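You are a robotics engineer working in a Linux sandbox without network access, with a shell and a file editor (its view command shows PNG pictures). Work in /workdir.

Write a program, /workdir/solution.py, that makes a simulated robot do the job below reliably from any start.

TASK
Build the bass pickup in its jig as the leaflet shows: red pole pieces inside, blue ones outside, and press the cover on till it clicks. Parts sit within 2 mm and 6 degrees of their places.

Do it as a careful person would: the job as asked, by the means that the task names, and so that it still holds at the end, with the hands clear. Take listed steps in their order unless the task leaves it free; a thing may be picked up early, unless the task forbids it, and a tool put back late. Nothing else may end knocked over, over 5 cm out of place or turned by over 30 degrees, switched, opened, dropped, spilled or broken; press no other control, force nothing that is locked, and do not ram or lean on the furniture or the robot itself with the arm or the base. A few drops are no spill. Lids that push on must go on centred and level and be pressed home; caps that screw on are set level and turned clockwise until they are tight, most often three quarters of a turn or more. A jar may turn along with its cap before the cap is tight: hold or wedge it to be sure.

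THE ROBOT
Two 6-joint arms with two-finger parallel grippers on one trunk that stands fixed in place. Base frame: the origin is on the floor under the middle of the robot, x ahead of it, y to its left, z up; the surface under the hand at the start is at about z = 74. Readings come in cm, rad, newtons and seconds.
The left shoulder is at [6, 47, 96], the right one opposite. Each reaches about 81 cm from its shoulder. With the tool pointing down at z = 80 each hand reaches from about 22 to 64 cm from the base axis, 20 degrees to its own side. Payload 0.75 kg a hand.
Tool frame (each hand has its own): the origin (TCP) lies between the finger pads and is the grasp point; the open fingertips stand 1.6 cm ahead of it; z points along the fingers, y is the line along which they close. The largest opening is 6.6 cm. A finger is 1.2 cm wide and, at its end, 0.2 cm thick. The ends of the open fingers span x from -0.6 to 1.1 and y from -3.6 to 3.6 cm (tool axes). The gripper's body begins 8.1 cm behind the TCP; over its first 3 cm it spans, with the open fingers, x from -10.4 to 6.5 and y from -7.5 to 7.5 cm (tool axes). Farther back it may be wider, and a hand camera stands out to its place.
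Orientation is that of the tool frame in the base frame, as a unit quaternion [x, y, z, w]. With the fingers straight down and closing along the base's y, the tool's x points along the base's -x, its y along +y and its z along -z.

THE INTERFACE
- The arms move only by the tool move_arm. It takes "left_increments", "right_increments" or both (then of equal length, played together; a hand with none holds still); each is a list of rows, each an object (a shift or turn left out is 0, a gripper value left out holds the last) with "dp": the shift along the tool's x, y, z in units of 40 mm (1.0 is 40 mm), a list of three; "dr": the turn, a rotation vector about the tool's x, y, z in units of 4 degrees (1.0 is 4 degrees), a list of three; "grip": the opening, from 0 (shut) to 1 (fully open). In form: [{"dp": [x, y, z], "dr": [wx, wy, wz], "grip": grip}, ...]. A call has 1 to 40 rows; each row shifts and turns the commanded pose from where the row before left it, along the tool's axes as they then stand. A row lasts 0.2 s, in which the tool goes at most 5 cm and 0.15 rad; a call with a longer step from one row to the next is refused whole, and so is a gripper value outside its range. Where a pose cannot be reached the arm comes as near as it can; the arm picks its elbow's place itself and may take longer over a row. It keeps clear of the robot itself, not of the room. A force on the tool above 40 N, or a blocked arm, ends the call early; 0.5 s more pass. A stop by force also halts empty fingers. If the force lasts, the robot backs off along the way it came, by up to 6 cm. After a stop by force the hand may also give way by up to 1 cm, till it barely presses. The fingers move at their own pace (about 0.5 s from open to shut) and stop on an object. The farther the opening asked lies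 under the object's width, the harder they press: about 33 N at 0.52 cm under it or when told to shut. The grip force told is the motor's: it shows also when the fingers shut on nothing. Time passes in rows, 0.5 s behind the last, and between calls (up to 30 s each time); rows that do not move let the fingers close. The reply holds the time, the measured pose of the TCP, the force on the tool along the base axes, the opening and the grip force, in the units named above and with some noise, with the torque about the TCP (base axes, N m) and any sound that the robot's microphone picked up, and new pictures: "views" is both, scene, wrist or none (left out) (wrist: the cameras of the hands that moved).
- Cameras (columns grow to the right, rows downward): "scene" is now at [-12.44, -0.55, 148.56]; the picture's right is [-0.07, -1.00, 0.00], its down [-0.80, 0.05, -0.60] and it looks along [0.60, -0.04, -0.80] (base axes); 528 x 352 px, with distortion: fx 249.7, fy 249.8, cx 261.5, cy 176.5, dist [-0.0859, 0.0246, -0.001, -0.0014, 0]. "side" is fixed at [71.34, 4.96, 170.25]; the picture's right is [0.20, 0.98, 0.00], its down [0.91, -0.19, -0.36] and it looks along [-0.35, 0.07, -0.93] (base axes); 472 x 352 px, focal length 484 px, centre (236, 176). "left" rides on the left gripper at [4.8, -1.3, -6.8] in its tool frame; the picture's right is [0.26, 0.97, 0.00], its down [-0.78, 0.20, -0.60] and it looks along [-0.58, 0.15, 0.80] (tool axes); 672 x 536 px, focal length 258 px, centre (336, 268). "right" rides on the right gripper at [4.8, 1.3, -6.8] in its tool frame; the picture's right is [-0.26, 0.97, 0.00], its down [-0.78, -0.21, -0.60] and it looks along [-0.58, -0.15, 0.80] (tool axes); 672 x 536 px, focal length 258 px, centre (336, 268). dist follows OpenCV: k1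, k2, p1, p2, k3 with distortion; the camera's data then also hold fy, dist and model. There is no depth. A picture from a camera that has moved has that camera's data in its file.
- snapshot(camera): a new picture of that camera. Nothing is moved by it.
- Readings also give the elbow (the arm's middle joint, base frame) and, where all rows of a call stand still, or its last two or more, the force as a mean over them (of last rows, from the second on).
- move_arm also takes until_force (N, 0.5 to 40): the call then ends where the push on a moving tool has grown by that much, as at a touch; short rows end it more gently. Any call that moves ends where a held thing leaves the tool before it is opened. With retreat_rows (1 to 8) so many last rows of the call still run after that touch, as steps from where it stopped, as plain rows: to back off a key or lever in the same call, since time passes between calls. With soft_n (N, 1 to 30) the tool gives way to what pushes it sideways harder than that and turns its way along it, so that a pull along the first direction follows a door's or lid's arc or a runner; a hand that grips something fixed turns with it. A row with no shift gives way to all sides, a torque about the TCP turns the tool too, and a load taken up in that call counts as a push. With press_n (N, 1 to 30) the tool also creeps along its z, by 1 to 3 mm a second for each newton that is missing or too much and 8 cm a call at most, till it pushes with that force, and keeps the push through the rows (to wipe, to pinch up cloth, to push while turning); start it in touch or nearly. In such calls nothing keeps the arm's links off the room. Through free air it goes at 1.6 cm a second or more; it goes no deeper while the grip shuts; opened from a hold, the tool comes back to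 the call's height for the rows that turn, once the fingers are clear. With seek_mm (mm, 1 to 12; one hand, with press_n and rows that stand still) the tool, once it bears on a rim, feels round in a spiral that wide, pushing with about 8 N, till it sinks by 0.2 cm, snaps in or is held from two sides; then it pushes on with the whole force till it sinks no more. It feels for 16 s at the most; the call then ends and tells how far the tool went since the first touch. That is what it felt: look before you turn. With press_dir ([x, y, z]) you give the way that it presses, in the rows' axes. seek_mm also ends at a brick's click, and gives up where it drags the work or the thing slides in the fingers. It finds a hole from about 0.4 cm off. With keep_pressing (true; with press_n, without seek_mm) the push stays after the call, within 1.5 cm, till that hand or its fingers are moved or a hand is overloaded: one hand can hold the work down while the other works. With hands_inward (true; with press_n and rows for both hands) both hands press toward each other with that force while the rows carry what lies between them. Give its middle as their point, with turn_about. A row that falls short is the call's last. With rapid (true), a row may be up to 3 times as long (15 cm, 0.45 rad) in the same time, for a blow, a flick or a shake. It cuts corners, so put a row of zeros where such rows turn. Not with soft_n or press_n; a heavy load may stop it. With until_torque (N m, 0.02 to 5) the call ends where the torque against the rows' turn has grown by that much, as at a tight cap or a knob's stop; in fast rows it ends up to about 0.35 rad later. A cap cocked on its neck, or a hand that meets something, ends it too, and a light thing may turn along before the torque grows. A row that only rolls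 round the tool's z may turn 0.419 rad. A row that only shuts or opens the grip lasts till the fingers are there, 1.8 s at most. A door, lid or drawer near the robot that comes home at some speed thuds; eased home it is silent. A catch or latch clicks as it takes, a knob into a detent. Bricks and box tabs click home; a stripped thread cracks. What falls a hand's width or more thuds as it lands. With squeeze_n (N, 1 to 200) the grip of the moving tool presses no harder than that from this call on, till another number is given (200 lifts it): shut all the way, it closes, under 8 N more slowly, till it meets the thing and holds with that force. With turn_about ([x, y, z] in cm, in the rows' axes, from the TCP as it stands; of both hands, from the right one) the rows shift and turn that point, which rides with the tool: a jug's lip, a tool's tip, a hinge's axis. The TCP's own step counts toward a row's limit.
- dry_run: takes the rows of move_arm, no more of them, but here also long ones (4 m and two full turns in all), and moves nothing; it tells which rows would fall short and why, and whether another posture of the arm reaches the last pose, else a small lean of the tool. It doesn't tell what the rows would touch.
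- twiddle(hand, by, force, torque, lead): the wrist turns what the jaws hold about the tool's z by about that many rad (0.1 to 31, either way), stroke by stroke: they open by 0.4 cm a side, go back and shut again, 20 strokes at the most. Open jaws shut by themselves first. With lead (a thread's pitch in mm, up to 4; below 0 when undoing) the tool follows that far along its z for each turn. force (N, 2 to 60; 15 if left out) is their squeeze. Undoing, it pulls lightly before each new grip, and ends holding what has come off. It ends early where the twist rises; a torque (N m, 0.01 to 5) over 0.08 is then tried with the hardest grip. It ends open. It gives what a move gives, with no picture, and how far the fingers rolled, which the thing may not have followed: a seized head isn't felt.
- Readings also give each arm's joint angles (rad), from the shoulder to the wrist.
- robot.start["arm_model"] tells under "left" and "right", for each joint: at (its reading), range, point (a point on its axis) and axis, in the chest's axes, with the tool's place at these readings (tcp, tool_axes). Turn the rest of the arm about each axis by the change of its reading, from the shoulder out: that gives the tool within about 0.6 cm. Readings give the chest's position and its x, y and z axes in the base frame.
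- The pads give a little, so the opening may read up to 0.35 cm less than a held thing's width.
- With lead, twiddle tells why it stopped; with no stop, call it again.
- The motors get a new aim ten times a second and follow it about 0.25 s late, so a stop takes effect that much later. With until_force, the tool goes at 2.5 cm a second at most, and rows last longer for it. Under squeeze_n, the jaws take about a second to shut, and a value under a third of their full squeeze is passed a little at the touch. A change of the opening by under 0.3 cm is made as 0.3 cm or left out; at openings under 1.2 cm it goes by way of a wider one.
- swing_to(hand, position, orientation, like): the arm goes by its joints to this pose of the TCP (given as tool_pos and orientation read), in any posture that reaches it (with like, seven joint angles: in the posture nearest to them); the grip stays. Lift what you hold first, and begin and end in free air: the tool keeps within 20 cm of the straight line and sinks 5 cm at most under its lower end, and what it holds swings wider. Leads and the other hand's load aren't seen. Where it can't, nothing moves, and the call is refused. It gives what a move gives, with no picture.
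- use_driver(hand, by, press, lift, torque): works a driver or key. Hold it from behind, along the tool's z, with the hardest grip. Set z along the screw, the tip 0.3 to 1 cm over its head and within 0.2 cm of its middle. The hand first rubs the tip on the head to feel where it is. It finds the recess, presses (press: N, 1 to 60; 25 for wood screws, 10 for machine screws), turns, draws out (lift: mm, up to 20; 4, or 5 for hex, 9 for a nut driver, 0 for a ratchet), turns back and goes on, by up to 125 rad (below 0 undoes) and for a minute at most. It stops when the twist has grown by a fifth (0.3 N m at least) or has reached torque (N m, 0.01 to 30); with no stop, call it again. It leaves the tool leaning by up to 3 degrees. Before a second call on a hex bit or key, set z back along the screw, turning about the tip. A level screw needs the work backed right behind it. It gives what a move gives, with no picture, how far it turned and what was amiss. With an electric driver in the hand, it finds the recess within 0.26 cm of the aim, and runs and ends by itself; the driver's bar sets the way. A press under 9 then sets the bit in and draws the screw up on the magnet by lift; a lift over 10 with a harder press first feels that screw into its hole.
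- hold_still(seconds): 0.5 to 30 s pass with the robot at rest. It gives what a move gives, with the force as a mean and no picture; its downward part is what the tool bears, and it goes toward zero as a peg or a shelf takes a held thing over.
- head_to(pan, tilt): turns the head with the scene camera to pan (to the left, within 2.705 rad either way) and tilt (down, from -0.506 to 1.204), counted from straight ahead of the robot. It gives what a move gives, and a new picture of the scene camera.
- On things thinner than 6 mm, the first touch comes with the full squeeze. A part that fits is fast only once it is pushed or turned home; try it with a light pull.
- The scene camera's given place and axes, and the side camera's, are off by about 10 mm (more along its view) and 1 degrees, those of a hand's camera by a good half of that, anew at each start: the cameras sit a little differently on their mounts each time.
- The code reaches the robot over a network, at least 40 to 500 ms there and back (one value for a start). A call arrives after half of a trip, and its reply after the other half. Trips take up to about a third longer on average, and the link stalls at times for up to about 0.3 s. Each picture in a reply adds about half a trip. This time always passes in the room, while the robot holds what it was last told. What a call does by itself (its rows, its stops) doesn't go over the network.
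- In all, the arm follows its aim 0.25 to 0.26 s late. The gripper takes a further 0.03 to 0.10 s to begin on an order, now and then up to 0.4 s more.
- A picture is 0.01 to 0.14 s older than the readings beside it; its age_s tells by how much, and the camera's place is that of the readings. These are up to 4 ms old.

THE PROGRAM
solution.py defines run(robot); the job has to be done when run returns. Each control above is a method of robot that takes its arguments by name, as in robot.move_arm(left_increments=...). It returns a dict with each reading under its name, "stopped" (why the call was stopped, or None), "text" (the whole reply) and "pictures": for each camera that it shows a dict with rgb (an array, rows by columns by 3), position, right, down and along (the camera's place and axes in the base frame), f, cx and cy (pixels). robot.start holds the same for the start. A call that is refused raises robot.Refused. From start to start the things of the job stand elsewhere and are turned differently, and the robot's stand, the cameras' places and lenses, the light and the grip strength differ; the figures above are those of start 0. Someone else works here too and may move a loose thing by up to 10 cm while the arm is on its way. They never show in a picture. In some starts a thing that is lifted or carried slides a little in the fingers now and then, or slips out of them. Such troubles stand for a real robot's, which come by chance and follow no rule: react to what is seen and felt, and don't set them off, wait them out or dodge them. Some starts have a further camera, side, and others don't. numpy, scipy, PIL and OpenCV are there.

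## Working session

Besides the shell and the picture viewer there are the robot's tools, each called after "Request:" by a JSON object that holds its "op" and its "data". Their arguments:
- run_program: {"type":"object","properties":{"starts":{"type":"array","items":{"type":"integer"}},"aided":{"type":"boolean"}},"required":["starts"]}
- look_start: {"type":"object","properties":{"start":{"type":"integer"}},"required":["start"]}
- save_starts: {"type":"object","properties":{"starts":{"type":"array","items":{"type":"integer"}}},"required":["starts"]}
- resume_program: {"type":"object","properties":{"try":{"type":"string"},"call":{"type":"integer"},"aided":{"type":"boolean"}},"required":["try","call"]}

Start 0 reads:
time_s: 0.0
left_tool_pos: [33.48, 11.15, 97.94]
left_orientation: [0.002, 1.0, 0.007, -0.004]
left_contact_force: [-1.3, 0.5, -0.5]
left_torque: [-0.02, 0.0, 0.0]
left_gripper_width: 6.6
left_finger_force: 0.1
left_joint angles: [0.916, 0.347, 0.0, 1.367, 0.0, 1.445, 0.913]
left_elbow: [15.6, 34.52, 122.22]
right_tool_pos: [25.95, -12.7, 108.82]
right_orientation: [-0.002, 1.0, -0.007, -0.003]
right_contact_force: [0.0, 0.6, -0.3]
right_torque: [-0.06, -0.02, -0.01]
right_gripper_width: 6.6
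right_finger_force: 0.1
right_joint angles: [1.044, 0.147, 0.0, 1.292, 0.0, 1.719, 1.04]
right_elbow: [11.19, -38.11, 124.8]
chest position: [-0.0, -0.0, 95.99]
chest axes: [[1.0, -0.0004, 0.0], [0.0004, 1.0, 0.0], [0.0, 0.0, 1.0]]
head pan, tilt: [-0.068, 0.932]
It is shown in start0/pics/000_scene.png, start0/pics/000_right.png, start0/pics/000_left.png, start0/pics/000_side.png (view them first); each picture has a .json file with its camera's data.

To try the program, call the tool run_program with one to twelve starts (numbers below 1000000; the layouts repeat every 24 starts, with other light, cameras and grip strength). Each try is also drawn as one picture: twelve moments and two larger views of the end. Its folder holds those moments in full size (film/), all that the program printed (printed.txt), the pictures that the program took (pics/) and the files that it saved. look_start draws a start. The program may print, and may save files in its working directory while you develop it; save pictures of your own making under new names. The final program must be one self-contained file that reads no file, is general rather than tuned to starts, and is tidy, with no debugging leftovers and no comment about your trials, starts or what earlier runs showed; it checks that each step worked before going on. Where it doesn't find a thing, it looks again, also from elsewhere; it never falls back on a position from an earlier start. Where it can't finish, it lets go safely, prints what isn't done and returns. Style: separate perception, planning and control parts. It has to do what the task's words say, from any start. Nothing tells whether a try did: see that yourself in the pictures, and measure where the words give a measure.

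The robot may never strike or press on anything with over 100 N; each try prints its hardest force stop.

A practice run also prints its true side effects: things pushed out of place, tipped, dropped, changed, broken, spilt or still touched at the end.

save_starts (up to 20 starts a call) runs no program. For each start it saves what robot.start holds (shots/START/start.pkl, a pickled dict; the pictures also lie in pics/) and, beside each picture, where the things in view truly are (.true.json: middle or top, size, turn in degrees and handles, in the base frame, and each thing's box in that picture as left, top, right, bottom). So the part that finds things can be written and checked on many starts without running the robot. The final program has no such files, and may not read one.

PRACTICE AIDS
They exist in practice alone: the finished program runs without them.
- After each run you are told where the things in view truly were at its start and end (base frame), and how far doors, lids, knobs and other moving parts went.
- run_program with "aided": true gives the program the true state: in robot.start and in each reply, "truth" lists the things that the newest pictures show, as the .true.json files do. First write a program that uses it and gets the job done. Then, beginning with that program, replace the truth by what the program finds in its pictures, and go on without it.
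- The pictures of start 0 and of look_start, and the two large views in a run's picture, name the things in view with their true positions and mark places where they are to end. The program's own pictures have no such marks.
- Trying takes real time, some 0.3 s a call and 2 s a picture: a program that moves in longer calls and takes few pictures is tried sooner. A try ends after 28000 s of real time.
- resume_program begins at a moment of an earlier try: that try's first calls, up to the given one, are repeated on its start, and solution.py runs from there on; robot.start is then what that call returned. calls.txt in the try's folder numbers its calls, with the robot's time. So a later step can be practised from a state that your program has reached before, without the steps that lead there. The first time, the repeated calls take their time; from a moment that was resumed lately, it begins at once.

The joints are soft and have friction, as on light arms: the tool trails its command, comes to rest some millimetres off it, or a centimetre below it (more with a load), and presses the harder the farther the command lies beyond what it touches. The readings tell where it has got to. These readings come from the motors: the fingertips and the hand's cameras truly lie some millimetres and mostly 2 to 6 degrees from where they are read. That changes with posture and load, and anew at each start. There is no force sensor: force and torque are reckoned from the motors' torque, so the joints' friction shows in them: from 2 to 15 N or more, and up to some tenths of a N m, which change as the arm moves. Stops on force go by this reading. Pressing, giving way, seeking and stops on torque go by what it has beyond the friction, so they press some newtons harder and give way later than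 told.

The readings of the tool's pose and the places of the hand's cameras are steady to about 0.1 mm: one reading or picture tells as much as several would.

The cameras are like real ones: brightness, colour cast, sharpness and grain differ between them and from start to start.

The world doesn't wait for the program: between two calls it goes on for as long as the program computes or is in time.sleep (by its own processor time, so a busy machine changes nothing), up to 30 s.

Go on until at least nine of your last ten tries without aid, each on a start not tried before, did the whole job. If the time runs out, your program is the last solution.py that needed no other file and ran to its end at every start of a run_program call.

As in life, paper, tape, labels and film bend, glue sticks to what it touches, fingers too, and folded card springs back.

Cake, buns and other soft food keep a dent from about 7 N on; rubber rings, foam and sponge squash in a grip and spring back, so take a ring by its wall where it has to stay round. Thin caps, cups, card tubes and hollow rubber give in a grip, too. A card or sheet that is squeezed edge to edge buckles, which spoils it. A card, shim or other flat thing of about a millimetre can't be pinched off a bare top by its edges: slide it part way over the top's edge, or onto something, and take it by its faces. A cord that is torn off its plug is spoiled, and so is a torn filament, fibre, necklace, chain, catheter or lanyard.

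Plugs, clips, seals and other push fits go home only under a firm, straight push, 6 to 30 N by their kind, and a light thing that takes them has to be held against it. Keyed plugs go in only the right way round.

```bash
cd /workdir; ls -laR . | head -50; cat start0/pics/*.json | head -150; nproc; free -g; python3 -c "import cv2, scipy, numpy; print(cv2.__version__, scipy.__version__, numpy.__version__)"; pip list 2>/dev/null
```

```text
.:
total 16
drwxr-xr-x  4 agent agent 4096 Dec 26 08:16 .
drwxr-xr-x 22 root  root  4096 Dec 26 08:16 ..
drwxr-xr-x  2 agent agent 4096 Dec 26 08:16 pics
drwxr-xr-x  3 agent agent 4096 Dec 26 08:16 start0

./pics:
total 8
drwxr-xr-x 2 agent agent 4096 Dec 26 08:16 .
drwxr-xr-x 4 agent agent 4096 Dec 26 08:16 ..

./start0:
total 12
drwxr-xr-x 3 agent agent 4096 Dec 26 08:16 .
drwxr-xr-x 4 agent agent 4096 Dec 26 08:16 ..
drwxr-xr-x 2 agent agent 4096 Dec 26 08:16 pics

./start0/pics:
total 1372
drwxr-xr-x 2 agent agent   4096 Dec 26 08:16 .
drwxr-xr-x 3 agent agent   4096 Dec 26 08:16 ..
-rw-r--r-- 1 agent agent    192 Jan  1  1970 000_left.json
-rw-r--r-- 1 agent agent 486172 Jan  1  1970 000_left.png
-rw-r--r-- 1 agent agent    198 Jan  1  1970 000_right.json
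-rw-r--r-- 1 agent agent 399886 Jan  1  1970 000_right.png
-rw-r--r-- 1 agent agent    276 Jan  1  1970 000_scene.json
-rw-r--r-- 1 agent agent 285291 Jan  1  1970 000_scene.png
-rw-r--r-- 1 agent agent    193 Jan  1  1970 000_side.json
-rw-r--r-- 1 agent agent 203970 Jan  1  1970 000_side.png
{"position": [28.8, 9.91, 104.8], "right": [-0.2517, 0.9677, 0.0166], "down": [0.7821, 0.1932, 0.5925], "along": [0.5701, 0.162, -0.8054], "f": 258.5, "cx": 336.0, "cy": 268.0, "age_s": 0.112}{"position": [21.23, -11.43, 115.54], "right": [0.2526, 0.9674, -0.0142], "down": [0.7805, -0.1951, 0.5939], "along": [0.5718, -0.161, -0.8045], "f": 258.5, "cx": 336.0, "cy": 268.0, "age_s": 0.096}{"position": [-12.44, -0.55, 148.56], "right": [-0.068, -0.9977, 0.0], "down": [-0.8007, 0.0546, -0.5966], "along": [0.5952, -0.0406, -0.8025], "f": 249.7, "cx": 261.5, "cy": 176.5, "fy": 249.8, "dist": [-0.0859, 0.0246, -0.001, -0.0014, 0], "model": "radial", "age_s": 0.105}{"position": [71.34, 4.96, 170.25], "right": [0.2036, 0.979, 0.0], "down": [0.9131, -0.1899, -0.3608], "along": [-0.3533, 0.0735, -0.9326], "f": 483.6, "cx": 236.0, "cy": 176.0, "age_s": 0.097}2
               total        used        free      shared  buff/cache   available
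Mem:               3           0           3           0           0           3
Swap:              0           0           0
4.12.0 1.16.1 2.3.5
```

View /workdir/start0/pics/000_scene.png

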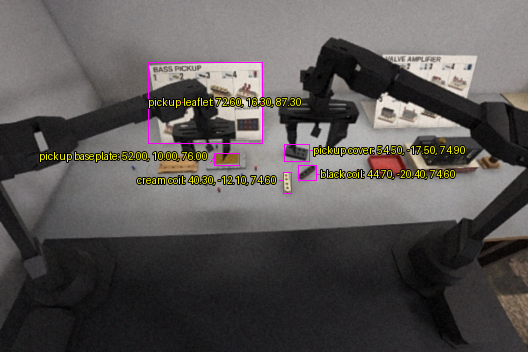

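View /workdir/start0/pics/000_right.png

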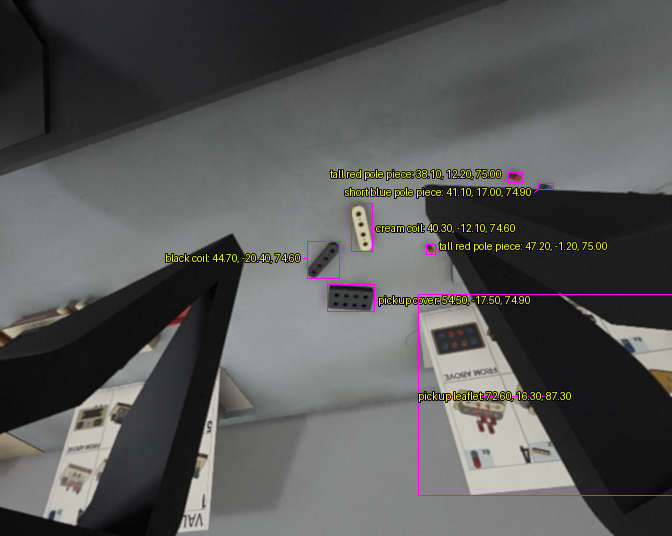

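View /workdir/start0/pics/000_left.png

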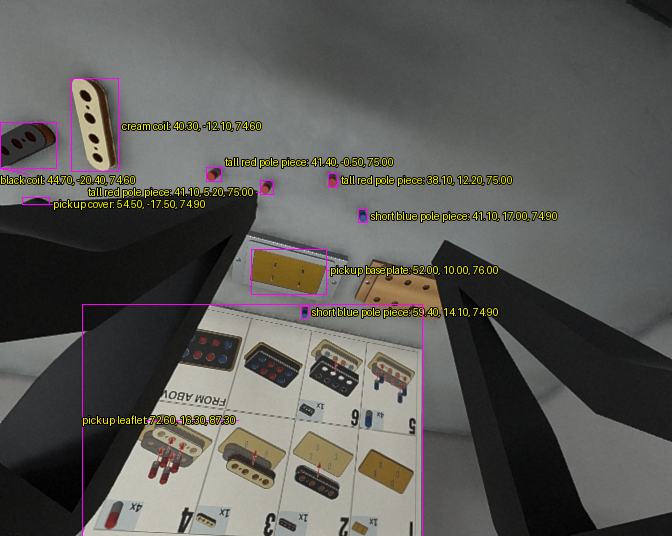

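View /workdir/start0/pics/000_side.png

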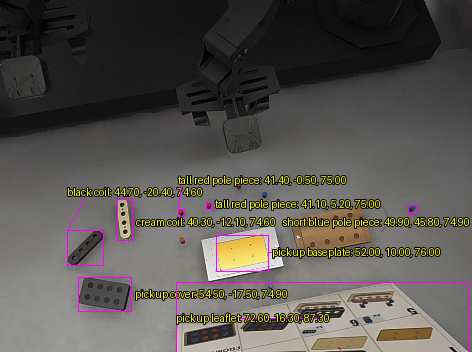

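Request:
{"op": "save_starts", "data": {"starts": [0,1,2,3,4,5,6,7,8,9,10,11]}}

```text
shots/0: start.pkl, pics/000_scene.true.json, pics/000_right.true.json, pics/000_left.true.json, pics/000_side.true.json
shots/1: start.pkl, pics/000_scene.true.json, pics/000_right.true.json, pics/000_left.true.json, pics/000_side.true.json
shots/2: start.pkl, pics/000_scene.true.json, pics/000_right.true.json, pics/000_left.true.json, pics/000_side.true.json
shots/3: start.pkl, pics/000_scene.true.json, pics/000_right.true.json, pics/000_left.true.json, pics/000_side.true.json
shots/4: start.pkl, pics/000_scene.true.json, pics/000_right.true.json, pics/000_left.true.json, pics/000_side.true.json
shots/5: start.pkl, pics/000_scene.true.json, pics/000_right.true.json, pics/000_left.true.json, pics/000_side.true.json
shots/6: start.pkl, pics/000_scene.true.json, pics/000_right.true.json, pics/000_left.true.json, pics/000_side.true.json
shots/7: start.pkl, pics/000_scene.true.json, pics/000_right.true.json, pics/000_left.true.json, pics/000_side.true.json
shots/8: start.pkl, pics/000_scene.true.json, pics/000_right.true.json, pics/000_left.true.json, pics/000_side.true.json
shots/9: start.pkl, pics/000_scene.true.json, pics/000_right.true.json, pics/000_left.true.json, pics/000_side.true.json
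shots/10: start.pkl, pics/000_scene.true.json, pics/000_right.true.json, pics/000_left.true.json, pics/000_side.true.json
shots/11: start.pkl, pics/000_scene.true.json, pics/000_right.true.json, pics/000_left.true.json, pics/000_side.true.json
```

Request:
{"op": "look_start", "data": {"start": 1}}

```text
time_s: 0.0
left_tool_pos: [34.69, 23.23, 101.0]
left_orientation: [0.001, 1.0, 0.004, -0.005]
left_contact_force: [0.1, 0.2, 0.0]
left_torque: [0.01, 0.04, 0.01]
left_gripper_width: 6.6
left_finger_force: 0.1
left_joint angles: [0.691, 0.065, 0.0, 1.658, 0.0, 1.433, 0.689]
left_elbow: [12.1, 41.98, 125.49]
right_tool_pos: [33.38, -11.23, 98.52]
right_orientation: [-0.002, 1.0, -0.006, -0.004]
right_contact_force: [0.6, 1.2, -0.5]
right_torque: [0.01, -0.04, -0.01]
right_gripper_width: 6.6
right_finger_force: 0.1
right_joint angles: [0.918, 0.34, 0.0, 1.36, 0.0, 1.459, 0.913]
right_elbow: [15.52, -34.59, 122.3]
chest position: [-0.03, 0.02, 96.0]
chest axes: [[1.0, 0.0, 0.0], [0.0, 1.0, 0.0], [0.0, 0.0, 1.0]]
head pan, tilt: [0.01, 0.913]
pictures: runs/002_start1/pics/000_scene.png, runs/002_start1/pics/000_right.png, runs/002_start1/pics/000_left.png, runs/002_start1/pics/000_side.png
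```

```bash
cd /workdir; ls -R shots/0; cat shots/0/pics/000_scene.true.json; echo; cat shots/0/pics/000_left.true.json; echo; python3 -c "
import pickle
d=pickle.load(open('shots/0/start.pkl','rb'))
for k,v in d.items():
    if k=='pictures':
        for c,p in v.items(): print(c,{a:(b.shape if a=='rgb' else b) for a,b in p.items()})
    else: print(k,':',v)
"
```

```text
shots/0:
pics
start.pkl

shots/0/pics:
000_left.json
000_left.png
000_left.true.json
000_right.json
000_right.png
000_right.true.json
000_scene.json
000_scene.png
000_scene.true.json
000_side.json
000_side.png
000_side.true.json
{"time_s": 0.0, "things": [{"name": "cream coil", "centre": [40.3, -12.1, 74.6], "size": [8.4, 2.2, 1.3], "yaw": 0.0, "tilt": 0, "foot_top_z": [74.0, 75.3], "box": [283, 172, 291, 193]}, {"name": "black coil", "centre": [44.7, -20.4, 74.6], "size": [8.4, 2.2, 1.3], "yaw": -53.0, "tilt": 0, "foot_top_z": [74.0, 75.3], "box": [298, 165, 316, 180]}, {"name": "tall red pole piece", "centre": [41.1, 5.2, 75.0], "size": [1.0, 1.0, 2.1], "yaw": 100.0, "tilt": 0, "foot_top_z": [74.0, 76.1]}, {"name": "tall red pole piece", "centre": [38.1, 12.2, 75.0], "size": [1.0, 1.0, 2.1], "yaw": -32.0, "tilt": 0, "foot_top_z": [74.0, 76.1]}, {"name": "tall red pole piece", "centre": [47.2, -1.2, 75.0], "size": [1.0, 1.0, 2.1], "yaw": 26.0, "tilt": 0, "foot_top_z": [74.0, 76.1]}, {"name": "tall red pole piece", "centre": [41.4, -0.5, 75.0], "size": [1.0, 1.0, 2.1], "yaw": -176.0, "tilt": 0, "foot_top_z": [74.0, 76.1]}, {"name": "short blue pole piece", "centre": [49.9, 45.8, 74.9], "size": [1.0, 1.0, 1.9], "yaw": -130.0, "tilt": 0, "foot_top_z": [74.0, 75.9]}, {"name": "short blue pole piece", "centre": [59.4, 14.1, 74.9], "size": [1.0, 1.0, 1.9], "yaw": -76.0, "tilt": 0, "foot_top_z": [74.0, 75.9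]}, {"name": "short blue pole piece", "centre": [41.1, 17.0, 74.9], "size": [1.0, 1.0, 1.9], "yaw": 55.0, "tilt": 0, "foot_top_z": [74.0, 75.9]}, {"name": "pickup cover", "centre": [54.5, -17.5, 74.9], "size": [8.9, 4.9, 1.8], "yaw": -110.0, "tilt": 0, "foot_top_z": [74.0, 75.7], "box": [284, 144, 309, 161]}, {"name": "pickup baseplate", "centre": [52.0, 10.0, 76.0], "size": [9.6, 5.4, 1.2], "yaw": -90.0, "tilt": 0, "foot_top_z": [75.4, 76.6], "box": [214, 153, 239, 165]}, {"name": "pickup leaflet", "centre": [72.6, 16.3, 87.3], "size": [42.0, 19.3, 26.5], "yaw": -91.0, "tilt": 0, "foot_top_z": [74.0, 100.5], "box": [148, 62, 262, 143]}]}
{"time_s": 0.0, "things": [{"name": "cream coil", "centre": [40.3, -12.1, 74.6], "size": [8.4, 2.2, 1.3], "yaw": 0.0, "tilt": 0, "foot_top_z": [74.0, 75.3], "box": [71, 78, 118, 171]}, {"name": "black coil", "centre": [44.7, -20.4, 74.6], "size": [8.4, 2.2, 1.3], "yaw": -53.0, "tilt": 0, "foot_top_z": [74.0, 75.3], "box": [0, 122, 56, 168]}, {"name": "tall red pole piece", "centre": [41.1, 5.2, 75.0], "size": [1.0, 1.0, 2.1], "yaw": 100.0, "tilt": 0, "foot_top_z": [74.0, 76.1], "box": [260, 180, 273, 194]}, {"name": "tall red pole piece", "centre": [38.1, 12.2, 75.0], "size": [1.0, 1.0, 2.1], "yaw": -32.0, "tilt": 0, "foot_top_z": [74.0, 76.1], "box": [328, 173, 337, 187]}, {"name": "tall red pole piece", "centre": [47.2, -1.2, 75.0], "size": [1.0, 1.0, 2.1], "yaw": 26.0, "tilt": 0, "foot_top_z": [74.0, 76.1]}, {"name": "tall red pole piece", "centre": [41.4, -0.5, 75.0], "size": [1.0, 1.0, 2.1], "yaw": -176.0, "tilt": 0, "foot_top_z": [74.0, 76.1], "box": [206, 167, 221, 181]}, {"name": "short blue pole piece", "centre": [49.9, 45.8, 74.9], "size": [1.0, 1.0, 1.9], "yaw": -130.0, "tilt": 0, "foot_top_z": [74.0, 75.9]}, {"name": "short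 blue pole piece", "centre": [59.4, 14.1, 74.9], "size": [1.0, 1.0, 1.9], "yaw": -76.0, "tilt": 0, "foot_top_z": [74.0, 75.9], "box": [301, 306, 308, 318]}, {"name": "short blue pole piece", "centre": [41.1, 17.0, 74.9], "size": [1.0, 1.0, 1.9], "yaw": 55.0, "tilt": 0, "foot_top_z": [74.0, 75.9], "box": [358, 209, 367, 222]}, {"name": "pickup cover", "centre": [54.5, -17.5, 74.9], "size": [8.9, 4.9, 1.8], "yaw": -110.0, "tilt": 0, "foot_top_z": [74.0, 75.7], "box": [22, 197, 49, 204]}, {"name": "pickup baseplate", "centre": [52.0, 10.0, 76.0], "size": [9.6, 5.4, 1.2], "yaw": -90.0, "tilt": 0, "foot_top_z": [75.4, 76.6], "box": [251, 249, 326, 294]}, {"name": "pickup leaflet", "centre": [72.6, 16.3, 87.3], "size": [42.0, 19.3, 26.5], "yaw": -91.0, "tilt": 0, "foot_top_z": [74.0, 100.5], "box": [82, 304, 422, 536]}]}
stopped : None
text : time_s: 0.0
left_tool_pos: [33.48, 11.15, 97.94]
left_orientation: [0.002, 1.0, 0.007, -0.004]
left_contact_force: [-1.3, 0.5, -0.5]
left_torque: [-0.02, 0.0, 0.0]
left_gripper_width: 6.6
left_finger_force: 0.1
left_joint angles: [0.916, 0.347, 0.0, 1.367, 0.0, 1.445, 0.913]
left_elbow: [15.6, 34.52, 122.22]
right_tool_pos: [25.95, -12.7, 108.82]
right_orientation: [-0.002, 1.0, -0.007, -0.003]
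right_contact_force: [0.0, 0.6, -0.3]
right_torque: [-0.06, -0.02, -0.01]
right_gripper_width: 6.6
right_finger_force: 0.1
right_joint angles: [1.044, 0.147, 0.0, 1.292, 0.0, 1.719, 1.04]
right_elbow: [11.19, -38.11, 124.8]
chest position: [-0.0, -0.0, 95.99]
chest axes: [[1.0, -0.0004, 0.0], [0.0004, 1.0, 0.0], [0.0, 0.0, 1.0]]
head pan, tilt: [-0.068, 0.932]
time_s : 0.0
left_tool_pos : [33.48, 11.15, 97.94]
left_orientation : [0.002, 1.0, 0.007, -0.004]
left_contact_force : [-1.3, 0.5, -0.5]
left_torque : [-0.02, 0.0, 0.0]
left_gripper_width : 6.6
left_finger_force : 0.1
left_joint angles : [0.916, 0.347, 0.0, 1.367, 0.0, 1.445, 0.913]
left_elbow : [15.6, 34.52, 122.22]
right_tool_pos : [25.95, -12.7, 108.82]
right_orientation : [-0.002, 1.0, -0.007, -0.003]
right_contact_force : [0.0, 0.6, -0.3]
right_torque : [-0.06, -0.02, -0.01]
right_gripper_width : 6.6
right_finger_force : 0.1
right_joint angles : [1.044, 0.147, 0.0, 1.292, 0.0, 1.719, 1.04]
right_elbow : [11.19, -38.11, 124.8]
chest position : [-0.0, -0.0, 95.99]
chest axes : [[1.0, -0.0004, 0.0], [0.0004, 1.0, 0.0], [0.0, 0.0, 1.0]]
head pan, tilt : [-0.068, 0.932]
scene {'position': array([-12.44,  -0.55, 148.56]), 'right': array([-0.068 , -0.9977,  0.    ]), 'down': array([-0.8007,  0.0546, -0.5966]), 'along': array([ 0.5952, -0.0406, -0.8025]), 'f': 249.7, 'cx': 261.5, 'cy': 176.5, 'fy': 249.8, 'dist': array([-0.0859,  0.0246, -0.001 , -0.0014,  0.    ]), 'model': 'radial', 'age_s': 0.105, 'rgb': (352, 528, 3)}
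right {'position': array([ 21.23, -11.43, 115.54]), 'right': array([ 0.2526,  0.9674, -0.0142]), 'down': array([ 0.7805, -0.1951,  0.5939]), 'along': array([ 0.5718, -0.161 , -0.8045]), 'f': 258.5, 'cx': 336.0, 'cy': 268.0, 'age_s': 0.096, 'rgb': (536, 672, 3)}
left {'position': array([ 28.8 ,   9.91, 104.8 ]), 'right': array([-0.2517,  0.9677,  0.0166]), 'down': array([0.7821, 0.1932, 0.5925]), 'along': array([ 0.5701,  0.162 , -0.8054]), 'f': 258.5, 'cx': 336.0, 'cy': 268.0, 'age_s': 0.112, 'rgb': (536, 672, 3)}
side {'position': array([ 71.34,   4.96, 170.25]), 'right': array([0.2036, 0.979 , 0.    ]), 'down': array([ 0.9131, -0.1899, -0.3608]), 'along': array([-0.3533,  0.0735, -0.9326]), 'f': 483.6, 'cx': 236.0, 'cy': 176.0, 'age_s': 0.097, 'rgb': (352, 472, 3)}
arm_model : {'left': {'at': [0.91717, 0.3468, 0.0, 1.36659, -0.0007, 1.44513, 0.91246], 'range': [[-3.05433, 3.05433], [-1.81514, 1.22173], [0.0, 0.0], [0.03491, 3.10669], [-3.05433, 3.05433], [-1.8326, 2.19911], [-3.05433, 3.05433]], 'point': [[6.0, 47.0, -4.8], [6.0, 47.0, 0.0], [6.0, 47.0, 0.0], [15.61, 34.46, 26.19], [27.64, 18.74, 23.35], [33.66, 10.88, 21.92], [33.56, 11.03, 11.45]], 'axis': [[0.0, 0.0, -1.0], [0.7939, 0.6081, 0.0], [0.0, 0.0, 0.0], [0.7939, 0.6081, 0.0], [-0.6019, 0.7858, 0.1422], [0.7939, 0.608, 0.0007], [0.0098, -0.0139, 0.9999]], 'slides': [False, False, False, False, False, False, False], 'tcp': [33.48, 11.16, 1.95], 'tool_axes': [[-1.0, 0.0038, 0.0091], [0.004, 0.9999, 0.0139], [-0.009, 0.0139, -0.9999]]}, 'right': {'at': [1.04388, 0.14661, 0.0, 1.29119, 0.0, 1.71967, 1.03934], 'range': [[-3.05433, 3.05433], [-1.81514, 1.22173], [0.0, 0.0], [0.03491, 3.10669], [-3.05433, 3.05433], [-1.8326, 2.19911], [-3.05433, 3.05433]], 'point': [[6.0, -47.0, -4.8], [6.0, -47.0, 0.0], [6.0, -47.0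, 0.0], [11.17, -38.12, 28.81], [21.13, -20.98, 31.46], [26.12, -12.42, 32.79], [26.03, -12.56, 22.31]], 'axis': [[0.0, 0.0, 1.0], [-0.8644, 0.5028, 0.0], [0.0, 0.0, 0.0], [-0.8644, 0.5028, 0.0], [0.4984, 0.8568, 0.1326], [-0.8644, 0.5028, 0.0], [-0.008, -0.0137, -0.9999]], 'slides': [False, False, False, False, False, False, False], 'tcp': [25.96, -12.69, 12.82], 'tool_axes': [[-1.0, -0.0037, 0.0072], [-0.0038, 0.9999, -0.0137], [-0.0072, -0.0137, -0.9999]]}}
```

Request:
{"op": "save_starts", "data": {"starts": [12,13,14,15,16,17,18,19,20,21,22,23]}}

```text
shots/12: start.pkl, pics/000_scene.true.json, pics/000_right.true.json, pics/000_left.true.json, pics/000_side.true.json
shots/13: start.pkl, pics/000_scene.true.json, pics/000_right.true.json, pics/000_left.true.json, pics/000_side.true.json
shots/14: start.pkl, pics/000_scene.true.json, pics/000_right.true.json, pics/000_left.true.json, pics/000_side.true.json
shots/15: start.pkl, pics/000_scene.true.json, pics/000_right.true.json, pics/000_left.true.json, pics/000_side.true.json
shots/16: start.pkl, pics/000_scene.true.json, pics/000_right.true.json, pics/000_left.true.json, pics/000_side.true.json
shots/17: start.pkl, pics/000_scene.true.json, pics/000_right.true.json, pics/000_left.true.json, pics/000_side.true.json
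shots/18: start.pkl, pics/000_scene.true.json, pics/000_right.true.json, pics/000_left.true.json, pics/000_side.true.json
shots/19: start.pkl, pics/000_scene.true.json, pics/000_right.true.json, pics/000_left.true.json, pics/000_side.true.json
shots/20: start.pkl, pics/000_scene.true.json, pics/000_right.true.json, pics/000_left.true.json, pics/000_side.true.json
shots/21: start.pkl, pics/000_scene.true.json, pics/000_right.true.json, pics/000_left.true.json, pics/000_side.true.json
shots/22: start.pkl, pics/000_scene.true.json, pics/000_right.true.json, pics/000_left.true.json, pics/000_side.true.json
shots/23: start.pkl, pics/000_scene.true.json, pics/000_right.true.json, pics/000_left.true.json, pics/000_side.true.json
```

View /workdir/runs/002_start1/pics/000_scene.png

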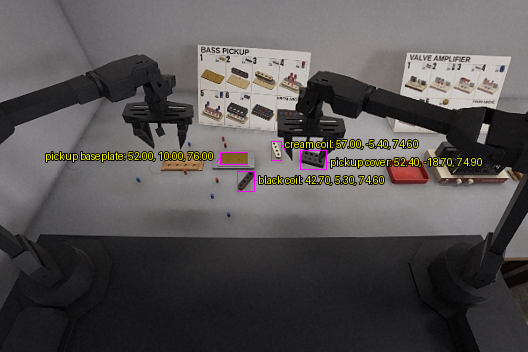

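View /workdir/runs/002_start1/pics/000_right.png

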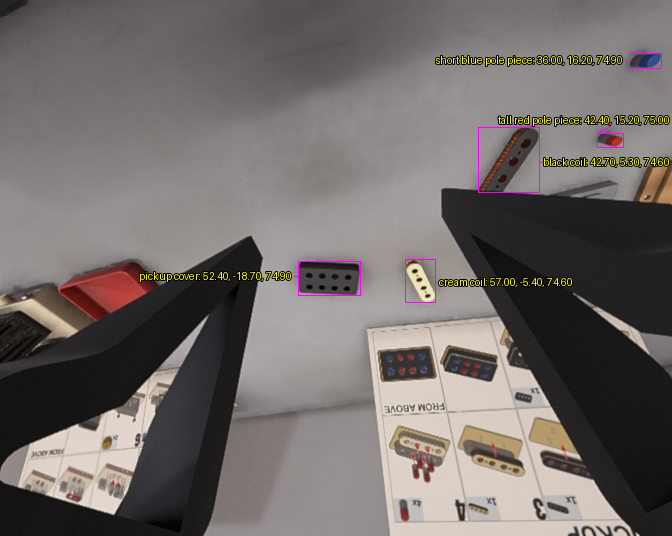

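```bash
cd /workdir; cat > tab.py <<'E'
import json,glob,pickle
for s in range(24):
    T={}
    for f in glob.glob(f'shots/{s}/pics/*.true.json'):
        for t in json.load(open(f))['things']:
            T[(t['name'],tuple(t['centre']))]=t
    d=pickle.load(open(f'shots/{s}/start.pkl','rb'))
    print('==',s,list(d['pictures']),d['left_tool_pos'],d['right_tool_pos'],d['chest position'],d['head pan, tilt'])
    by={}
    for (n,c),t in sorted(T.items()):
        by.setdefault(n,[]).append((c,t['yaw'],t['tilt']) if 'pole' not in n else c[:2]+((t['tilt'],) if t['tilt'] else ()))
    for n,v in by.items(): print('  ',n,v, [t['size'] for (m,c),t in T.items() if m==n][0])
E
python3 tab.py
```

```text
== 0 ['scene', 'right', 'left', 'side'] [33.48, 11.15, 97.94] [25.95, -12.7, 108.82] [-0.0, -0.0, 95.99] [-0.068, 0.932]
   black coil [((44.7, -20.4, 74.6), -53.0, 0)] [8.4, 2.2, 1.3]
   cream coil [((40.3, -12.1, 74.6), 0.0, 0)] [8.4, 2.2, 1.3]
   pickup baseplate [((52.0, 10.0, 76.0), -90.0, 0)] [9.6, 5.4, 1.2]
   pickup cover [((54.5, -17.5, 74.9), -110.0, 0)] [8.9, 4.9, 1.8]
   pickup leaflet [((72.6, 16.3, 87.3), -91.0, 0)] [42.0, 19.3, 26.5]
   short blue pole piece [(41.1, 17.0), (49.9, 45.8), (59.4, 14.1)] [1.0, 1.0, 1.9]
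   tall red pole piece [(38.1, 12.2), (41.1, 5.2), (41.4, -0.5), (47.2, -1.2)] [1.0, 1.0, 2.1]
== 1 ['scene', 'right', 'left', 'side'] [34.69, 23.23, 101.0] [33.38, -11.23, 98.52] [-0.03, 0.02, 96.0] [0.01, 0.913]
   black coil [((42.7, 5.3, 74.6), -32.0, 0)] [8.4, 2.2, 1.3]
   cream coil [((57.0, -5.4, 74.6), -166.0, 0)] [8.4, 2.2, 1.3]
   pickup baseplate [((52.0, 10.0, 76.0), -90.0, 0)] [9.6, 5.4, 1.2]
   pickup cover [((52.4, -18.7, 74.9), -110.0, 0)] [8.9, 4.9, 1.8]
   short blue pole piece [(29.3, 10.3), (36.0, 16.2), (42.6, 42.7), (59.6, 27.6)] [1.0, 1.0, 1.9]
   tall red pole piece [(42.4, 15.2), (46.0, 26.8), (59.0, 13.8), (62.4, 14.9)] [1.0, 1.0, 2.1]
== 2 ['scene', 'right', 'left', 'side'] [36.14, 20.99, 104.83] [34.63, -6.42, 98.65] [-0.01, 0.01, 95.99] [0.117, 0.681]
   black coil [((59.8, -1.1, 74.6), -161.0, 0)] [8.4, 2.2, 1.3]
   cream coil [((49.9, -14.4, 74.6), -158.0, 0)] [8.4, 2.2, 1.3]
   pickup baseplate [((52.0, 10.0, 76.0), -90.0, 0)] [9.6, 5.4, 1.2]
   pickup cover [((55.4, -30.7, 74.9), 24.0, 0)] [8.9, 4.9, 1.8]
   short blue pole piece [(33.3, 27.9), (56.1, 25.5), (63.4, 6.5), (65.5, 15.1)] [1.0, 1.0, 1.9]
   tall red pole piece [(39.4, -4.6), (41.7, 19.2), (48.0, 38.9), (54.3, 44.2)] [1.0, 1.0, 2.1]
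== 3 ['scene', 'right', 'left', 'side'] [37.56, 18.17, 99.81] [32.98, -12.51, 101.91] [-0.01, 0.02, 96.0] [-0.192, 0.808]
   black coil [((61.7, -23.7, 74.6), 93.0, 0)] [8.4, 2.2, 1.3]
   cream coil [((44.7, -16.5, 74.6), -69.0, 0)] [8.4, 2.2, 1.3]
   pickup baseplate [((52.0, 0.0, 76.0), -90.0, 0)] [9.6, 5.4, 1.2]
   pickup cover [((40.0, -31.0, 74.9), -114.0, 0)] [8.9, 4.9, 1.8]
   pickup leaflet [((76.9, 6.2, 87.3), -99.0, 0)] [42.0, 19.3, 26.5]
   short blue pole piece [(42.9, 17.9), (44.1, 21.8), (49.2, 29.8), (60.0, 16.0)] [1.0, 1.0, 1.9]
   tall red pole piece [(36.4, 21.7), (37.0, -7.7), (44.3, 5.3), (58.3, 6.0)] [1.0, 1.0, 2.1]
== 4 ['scene', 'right', 'left', 'side'] [45.65, 36.16, 103.87] [35.14, -2.9, 98.45] [0.02, -0.02, 96.0] [0.024, 1.089]
   black coil [((53.2, -22.4, 74.6), 12.0, 0)] [8.4, 2.2, 1.3]
   cream coil [((38.1, 12.5, 74.6), 164.0, 0)] [8.4, 2.2, 1.3]
   pickup baseplate [((52.0, 5.0, 76.0), -90.0, 0)] [9.6, 5.4, 1.2]
   pickup cover [((42.3, -15.8, 74.9), -82.0, 0)] [8.9, 4.9, 1.8]
   pickup leaflet [((70.9, -3.3, 87.3), -93.0, 0)] [42.0, 19.3, 26.5]
   short blue pole piece [(36.8, 26.4), (50.7, 33.3), (54.0, 30.2), (59.9, 29.9)] [1.0, 1.0, 1.9]
   tall red pole piece [(46.6, 17.4), (49.1, -8.3), (53.4, 13.2)] [1.0, 1.0, 2.1]
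== 5 ['scene', 'right', 'left', 'side'] [31.4, 16.12, 106.31] [40.15, -18.57, 98.44] [0.01, -0.0, 95.99] [-0.169, 0.99]
   black coil [((34.0, -24.5, 74.6), 143.0, 0)] [8.4, 2.2, 1.3]
   cream coil [((44.7, -11.2, 74.6), -164.0, 0)] [8.4, 2.2, 1.3]
   pickup baseplate [((52.0, 0.0, 76.0), -90.0, 0)] [9.6, 5.4, 1.2]
   pickup cover [((53.6, -24.2, 74.9), 13.0, 0)] [8.9, 4.9, 1.8]
   pickup leaflet [((76.1, -8.9, 87.3), -91.0, 0)] [42.0, 19.3, 26.5]
   short blue pole piece [(54.4, -14.4), (58.4, 19.0), (60.1, 31.2)] [1.0, 1.0, 1.9]
   tall red pole piece [(38.3, 27.6), (48.8, 29.9), (60.0, 3.9), (66.6, 23.7)] [1.0, 1.0, 2.1]
== 6 ['scene', 'right', 'left', 'side'] [44.04, 30.57, 101.89] [33.53, -10.88, 102.91] [-0.0, -0.0, 96.0] [0.173, 0.735]
   black coil [((63.1, 27.8, 74.6), -53.0, 0)] [8.4, 2.2, 1.3]
   cream coil [((44.1, -16.1, 74.6), 15.0, 0)] [8.4, 2.2, 1.3]
   pickup baseplate [((52.0, 10.0, 76.0), -90.0, 0)] [9.6, 5.4, 1.2]
   pickup cover [((41.3, 5.3, 74.9), 152.0, 0)] [8.9, 4.9, 1.8]
   pickup leaflet [((79.8, 13.3, 87.3), -95.0, 0)] [42.0, 19.3, 26.5]
   short blue pole piece [(34.7, 14.9), (40.6, -1.9), (43.1, 16.5)] [1.0, 1.0, 1.9]
   tall red pole piece [(49.5, 35.2), (49.6, 39.0), (52.0, -1.5), (53.5, 46.1)] [1.0, 1.0, 2.1]
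== 7 ['scene', 'right', 'left', 'side'] [30.13, 18.51, 108.18] [34.03, -8.92, 102.22] [-0.01, -0.01, 96.0] [0.344, 0.942]
   black coil [((41.8, 12.1, 74.6), 48.0, 0)] [8.4, 2.2, 1.3]
   cream coil [((61.5, 12.7, 74.6), -117.0, 0)] [8.4, 2.2, 1.3]
   pickup baseplate [((52.0, 10.0, 76.0), -90.0, 0)] [9.6, 5.4, 1.2]
   pickup cover [((42.3, -18.9, 74.9), -169.0, 0)] [8.9, 4.9, 1.8]
   short blue pole piece [(42.3, 26.4), (42.8, 2.4), (43.4, 21.1), (52.9, -0.3)] [1.0, 1.0, 1.9]
   tall red pole piece [(35.5, 3.0), (40.5, 33.5), (48.2, -1.1), (59.8, 3.2)] [1.0, 1.0, 2.1]
== 8 ['scene', 'right', 'left', 'side'] [31.42, 16.22, 105.31] [33.22, -11.67, 102.89] [0.01, -0.0, 95.99] [-0.026, 1.04]
   black coil [((46.7, -28.4, 74.6), 21.0, 0)] [8.4, 2.2, 1.3]
   cream coil [((52.6, -21.5, 74.6), 12.0, 0)] [8.4, 2.2, 1.3]
   pickup baseplate [((52.0, 5.0, 76.0), -90.0, 0)] [9.6, 5.4, 1.2]
   pickup cover [((39.4, 5.7, 74.9), 132.0, 0)] [8.9, 4.9, 1.8]
   short blue pole piece [(34.6, 15.9), (43.0, 17.1), (44.5, 30.0), (61.2, 10.4)] [1.0, 1.0, 1.9]
   tall red pole piece [(42.3, 33.2), (58.5, 19.4), (59.2, 14.8), (60.2, 6.4)] [1.0, 1.0, 2.1]
== 9 ['scene', 'right', 'left', 'side'] [39.78, 20.55, 97.99] [37.74, -17.6, 98.0] [-0.01, -0.0, 95.99] [-0.227, 0.805]
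   black coil [((54.2, -23.4, 74.6), -162.0, 0)] [8.4, 2.2, 1.3]
   cream coil [((36.7, -3.1, 74.6), 7.0, 0)] [8.4, 2.2, 1.3]
   pickup baseplate [((52.0, 0.0, 76.0), -90.0, 0)] [9.6, 5.4, 1.2]
   pickup cover [((53.2, -36.5, 74.9), 72.0, 0)] [8.9, 4.9, 1.8]
   pickup leaflet [((77.9, -11.7, 87.3), -76.0, 0)] [42.0, 19.3, 26.5]
   short blue pole piece [(43.5, -6.2), (44.6, 7.8), (46.0, -15.6), (70.3, 17.6)] [1.0, 1.0, 1.9]
   tall red pole piece [(39.2, 23.7), (43.7, 28.7), (46.2, 20.1), (64.3, 15.9)] [1.0, 1.0, 2.1]
== 10 ['scene', 'right', 'left', 'side'] [36.28, 20.54, 102.63] [31.39, -16.13, 104.17] [-0.0, 0.0, 96.01] [0.065, 0.965]
   black coil [((37.7, -15.3, 74.6), -86.0, 0)] [8.4, 2.2, 1.3]
   cream coil [((62.1, -20.5, 74.6), 100.0, 0)] [8.4, 2.2, 1.3]
   pickup baseplate [((52.0, 0.0, 76.0), -90.0, 0)] [9.6, 5.4, 1.2]
   pickup cover [((33.6, -27.3, 74.9), -27.0, 0)] [8.9, 4.9, 1.8]
   short blue pole piece [(36.1, 5.3), (40.3, 14.6), (44.4, 30.8)] [1.0, 1.0, 1.9]
   tall red pole piece [(41.5, -12.1), (44.7, 10.9), (44.9, 21.6), (45.5, -7.4)] [1.0, 1.0, 2.1]
== 11 ['scene', 'right', 'left', 'side'] [45.12, 38.12, 105.06] [35.13, -2.85, 95.74] [-0.0, 0.01, 96.0] [-0.194, 0.876]
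   black coil [((34.5, 6.1, 74.6), -93.0, 0)] [8.4, 2.2, 1.3]
   cream coil [((42.2, 15.7, 74.6), -63.0, 0)] [8.4, 2.2, 1.3]
   pickup baseplate [((52.0, 10.0, 76.0), -90.0, 0)] [9.6, 5.4, 1.2]
   pickup cover [((45.2, -20.2, 74.9), 156.0, 0)] [8.9, 4.9, 1.8]
   short blue pole piece [(41.7, 26.4), (61.0, 13.5)] [1.0, 1.0, 1.9]
   tall red pole piece [(30.6, 20.2), (43.4, 34.2), (48.8, 18.7), (60.5, 16.2)] [1.0, 1.0, 2.1]
== 12 ['scene', 'right', 'left', 'side'] [31.47, 16.12, 104.5] [34.31, -7.82, 101.83] [-0.01, -0.0, 96.02] [-0.098, 0.88]
   black coil [((62.8, -3.3, 74.6), -119.0, 0)] [8.4, 2.2, 1.3]
   cream coil [((40.4, -6.4, 74.6), -3.0, 0)] [8.4, 2.2, 1.3]
   pickup baseplate [((52.0, 0.0, 76.0), -90.0, 0)] [9.6, 5.4, 1.2]
   pickup cover [((37.6, -28.3, 74.9), 136.0, 0)] [8.9, 4.9, 1.8]
   short blue pole piece [(33.0, 15.9), (41.0, 9.3), (43.3, 24.4), (44.1, 10.6)] [1.0, 1.0, 1.9]
   tall red pole piece [(48.7, 30.4), (59.1, 31.3), (61.4, 14.7), (62.4, 5.4)] [1.0, 1.0, 2.1]
== 13 ['scene', 'right', 'left', 'side'] [32.69, 13.42, 103.5] [33.69, -10.32, 103.08] [0.0, 0.01, 96.0] [0.089, 0.707]
   black coil [((41.3, 8.9, 74.6), -169.0, 0)] [8.4, 2.2, 1.3]
   cream coil [((32.8, -15.6, 74.6), -41.0, 0)] [8.4, 2.2, 1.3]
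   pickup baseplate [((52.0, 0.0, 76.0), -90.0, 0)] [9.6, 5.4, 1.2]
   pickup cover [((46.9, -17.7, 74.9), 133.0, 0)] [8.9, 4.9, 1.8]
   short blue pole piece [(38.1, -7.2), (52.9, 33.5), (55.5, -15.6), (61.6, 25.8)] [1.0, 1.0, 1.9]
   tall red pole piece [(37.6, 28.7), (38.4, 1.0), (42.7, -1.7), (57.1, 17.9)] [1.0, 1.0, 2.1]
== 14 ['scene', 'right', 'left', 'side'] [27.21, 9.59, 107.65] [38.4, -16.08, 95.93] [-0.02, -0.0, 96.0] [0.113, 1.114]
   black coil [((60.0, -21.2, 74.6), -113.0, 0)] [8.4, 2.2, 1.3]
   cream coil [((29.9, -5.7, 74.6), -102.0, 0)] [8.4, 2.2, 1.3]
   pickup baseplate [((52.0, 0.0, 76.0), -90.0, 0)] [9.6, 5.4, 1.2]
   pickup cover [((53.1, -37.4, 74.9), 64.0, 0)] [8.9, 4.9, 1.8]
   pickup leaflet [((77.4, -10.4, 87.3), -92.0, 0)] [42.0, 19.3, 26.5]
   short blue pole piece [(35.1, 5.2), (38.2, -5.6), (43.4, 5.1), (60.0, 9.8)] [1.0, 1.0, 1.9]
   tall red pole piece [(43.7, 17.3), (45.5, -16.0), (55.7, 36.5), (61.4, -9.0)] [1.0, 1.0, 2.1]
== 15 ['scene', 'right', 'left', 'side'] [32.03, 14.87, 101.25] [27.14, -9.83, 105.75] [-0.01, -0.01, 96.02] [0.077, 0.834]
   black coil [((66.8, 18.8, 74.6), -88.0, 0)] [8.4, 2.2, 1.3]
   cream coil [((45.6, -8.5, 74.6), -57.0, 0)] [8.4, 2.2, 1.3]
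   pickup baseplate [((57.0, 5.0, 76.0), -90.0, 0)] [9.6, 5.4, 1.2]
   pickup cover [((61.9, -30.5, 74.9), 173.0, 0)] [8.9, 4.9, 1.8]
   short blue pole piece [(40.4, 14.4), (53.2, -9.6), (63.7, 32.4), (64.3, 3.2)] [1.0, 1.0, 1.9]
   tall red pole piece [(32.8, 18.2), (41.7, 3.2), (41.8, 34.7), (63.8, 25.6)] [1.0, 1.0, 2.1]
== 16 ['scene', 'right', 'left', 'side'] [32.99, 12.53, 104.31] [33.87, -9.85, 100.11] [-0.01, -0.0, 96.0] [-0.213, 0.976]
   black coil [((33.3, -16.7, 74.6), 145.0, 0)] [8.4, 2.2, 1.3]
   cream coil [((38.8, 4.1, 74.6), 74.0, 0)] [8.4, 2.2, 1.3]
   pickup baseplate [((52.0, 0.0, 76.0), -90.0, 0)] [9.6, 5.4, 1.2]
   pickup cover [((41.0, -30.7, 74.9), -140.0, 0)] [8.9, 4.9, 1.8]
   short blue pole piece [(59.4, -10.3), (60.6, 24.5), (61.3, 16.0), (68.6, 21.9)] [1.0, 1.0, 1.9]
   tall red pole piece [(40.3, -2.9), (44.9, 21.4), (45.7, 28.2), (48.5, 28.4)] [1.0, 1.0, 2.1]
== 17 ['scene', 'right', 'left', 'side'] [35.85, 21.38, 100.5] [33.95, -9.54, 98.3] [-0.0, -0.01, 96.01] [-0.25, 0.911]
   black coil [((57.2, -33.8, 74.6), -98.0, 0)] [8.4, 2.2, 1.3]
   cream coil [((59.4, 18.1, 74.6), 86.0, 0)] [8.4, 2.2, 1.3]
   pickup baseplate [((52.0, 0.0, 76.0), -90.0, 0)] [9.6, 5.4, 1.2]
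   pickup cover [((45.4, -21.4, 74.9), -145.0, 0)] [8.9, 4.9, 1.8]
   short blue pole piece [(42.2, 21.3), (44.2, -5.6), (47.8, 27.0, 90), (60.3, 7.7)] [1.0, 1.0, 1.9]
   tall red pole piece [(36.7, -0.6), (40.7, 10.7), (51.9, -12.8), (52.1, 25.6)] [1.0, 1.0, 2.1]
== 18 ['scene', 'right', 'left', 'side'] [33.6, 29.32, 102.93] [35.14, -1.93, 95.7] [0.01, -0.01, 96.0] [0.171, 0.782]
   black coil [((55.8, -12.3, 74.6), 115.0, 0)] [8.4, 2.2, 1.3]
   cream coil [((34.9, -17.4, 74.6), 7.0, 0)] [8.4, 2.2, 1.3]
   pickup baseplate [((52.0, 10.0, 76.0), -90.0, 0)] [9.6, 5.4, 1.2]
   pickup cover [((38.9, 0.3, 74.9), 85.0, 0)] [8.9, 4.9, 1.8]
   pickup leaflet [((76.6, -1.2, 87.3), -79.0, 0)] [42.0, 19.3, 26.5]
   short blue pole piece [(40.1, 13.9), (43.2, 10.2), (59.1, 34.5), (66.1, 27.3)] [1.0, 1.0, 1.9]
   tall red pole piece [(33.2, 39.6), (53.7, -1.3), (61.8, 30.6), (61.9, 35.4)] [1.0, 1.0, 2.1]
== 19 ['scene', 'right', 'left', 'side'] [33.65, 10.51, 98.8] [31.79, -15.32, 104.0] [0.0, -0.0, 95.99] [0.105, 0.955]
   black coil [((60.7, 12.2, 74.6), 15.0, 0)] [8.4, 2.2, 1.3]
   cream coil [((33.0, -15.0, 74.6), 58.0, 0)] [8.4, 2.2, 1.3]
   pickup baseplate [((52.0, 0.0, 76.0), -90.0, 0)] [9.6, 5.4, 1.2]
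   pickup cover [((58.0, -21.1, 74.9), -95.0, 0)] [8.9, 4.9, 1.8]
   short blue pole piece [(30.7, 11.9), (39.0, 1.2), (43.8, 9.0), (62.0, 5.4)] [1.0, 1.0, 1.9]
   tall red pole piece [(43.6, 25.9), (52.2, -13.4), (62.1, 25.6), (63.2, -3.1)] [1.0, 1.0, 2.1]
== 20 ['scene', 'right', 'left', 'side'] [26.59, 11.39, 107.37] [30.96, -17.07, 107.93] [-0.01, 0.01, 96.01] [-0.271, 0.738]
   black coil [((38.0, -0.3, 74.6), 7.0, 0)] [8.4, 2.2, 1.3]
   cream coil [((55.7, -15.4, 74.6), 10.0, 0)] [8.4, 2.2, 1.3]
   pickup baseplate [((57.0, 0.0, 76.0), -90.0, 0)] [9.6, 5.4, 1.2]
   pickup cover [((52.5, -26.2, 74.9), 52.0, 0)] [8.9, 4.9, 1.8]
   short blue pole piece [(34.6, 5.0), (47.7, 24.9), (49.3, 3.0), (51.6, -10.1)] [1.0, 1.0, 1.9]
   tall red pole piece [(43.1, 5.5), (45.3, 0.3), (48.7, -9.1), (67.0, 26.5)] [1.0, 1.0, 2.1]
== 21 ['scene', 'right', 'left', 'side'] [33.28, 11.6, 98.65] [37.02, -19.2, 101.74] [0.0, 0.01, 96.0] [-0.155, 1.011]
   black coil [((47.8, -19.5, 74.6), -153.0, 0)] [8.4, 2.2, 1.3]
   cream coil [((35.3, -2.3, 74.6), 172.0, 0)] [8.4, 2.2, 1.3]
   pickup baseplate [((52.0, 0.0, 76.0), -90.0, 0)] [9.6, 5.4, 1.2]
   pickup cover [((50.2, -28.1, 74.9), -174.0, 0)] [8.9, 4.9, 1.8]
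   short blue pole piece [(39.0, 4.7), (42.1, -5.5), (58.3, -11.1), (66.9, 25.9)] [1.0, 1.0, 1.9]
   tall red pole piece [(31.3, 1.9), (42.4, -1.2), (44.7, 7.1), (61.6, -7.4)] [1.0, 1.0, 2.1]
== 22 ['scene', 'right', 'left', 'side'] [33.66, 10.36, 102.21] [37.98, -24.66, 105.23] [-0.0, 0.01, 96.0] [0.042, 0.803]
   black coil [((32.4, 4.8, 74.6), -100.0, 0)] [8.4, 2.2, 1.3]
   cream coil [((51.1, -22.1, 74.6), -60.0, 0)] [8.4, 2.2, 1.3]
   pickup baseplate [((52.0, 0.0, 76.0), -90.0, 0)] [9.6, 5.4, 1.2]
   pickup cover [((62.9, -19.6, 74.9), 85.0, 0)] [8.9, 4.9, 1.8]
   short blue pole piece [(39.1, 0.5), (49.8, -11.4), (55.6, -14.9), (57.9, 18.4)] [1.0, 1.0, 1.9]
   tall red pole piece [(28.7, 13.8), (40.0, -5.3), (46.4, 14.7), (63.1, 22.0)] [1.0, 1.0, 2.1]
== 23 ['scene', 'right', 'left', 'side'] [31.86, 15.15, 105.06] [33.88, -9.61, 102.95] [0.01, 0.01, 96.01] [0.124, 1.051]
   black coil [((37.0, -13.4, 74.6), -113.0, 0)] [8.4, 2.2, 1.3]
   cream coil [((39.9, 4.6, 74.6), 174.0, 0)] [8.4, 2.2, 1.3]
   pickup baseplate [((52.0, 0.0, 76.0), -90.0, 0)] [9.6, 5.4, 1.2]
   pickup cover [((41.2, -25.9, 74.9), -126.0, 0)] [8.9, 4.9, 1.8]
   short blue pole piece [(42.2, 0.8), (56.5, -14.8), (59.0, 13.0), (61.9, 7.0)] [1.0, 1.0, 1.9]
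   tall red pole piece [(38.1, 11.8), (41.0, 12.5), (51.1, -18.3), (52.8, -13.5)] [1.0, 1.0, 2.1]
```

```bash
cd /workdir; python3 -c "
import cv2,numpy as np
for k in range(2):
    ims=[cv2.imread(f'shots/{s}/pics/000_scene.png') for s in range(12*k,12*k+12)]
    ims=[cv2.resize(i,(528,352)) for i in ims]
    cv2.imwrite(f'pics/scenes{k}.png',np.vstack([np.hstack(ims[3*r:3*r+3]) for r in range(4)]))
"
```

```text
(no output)
```

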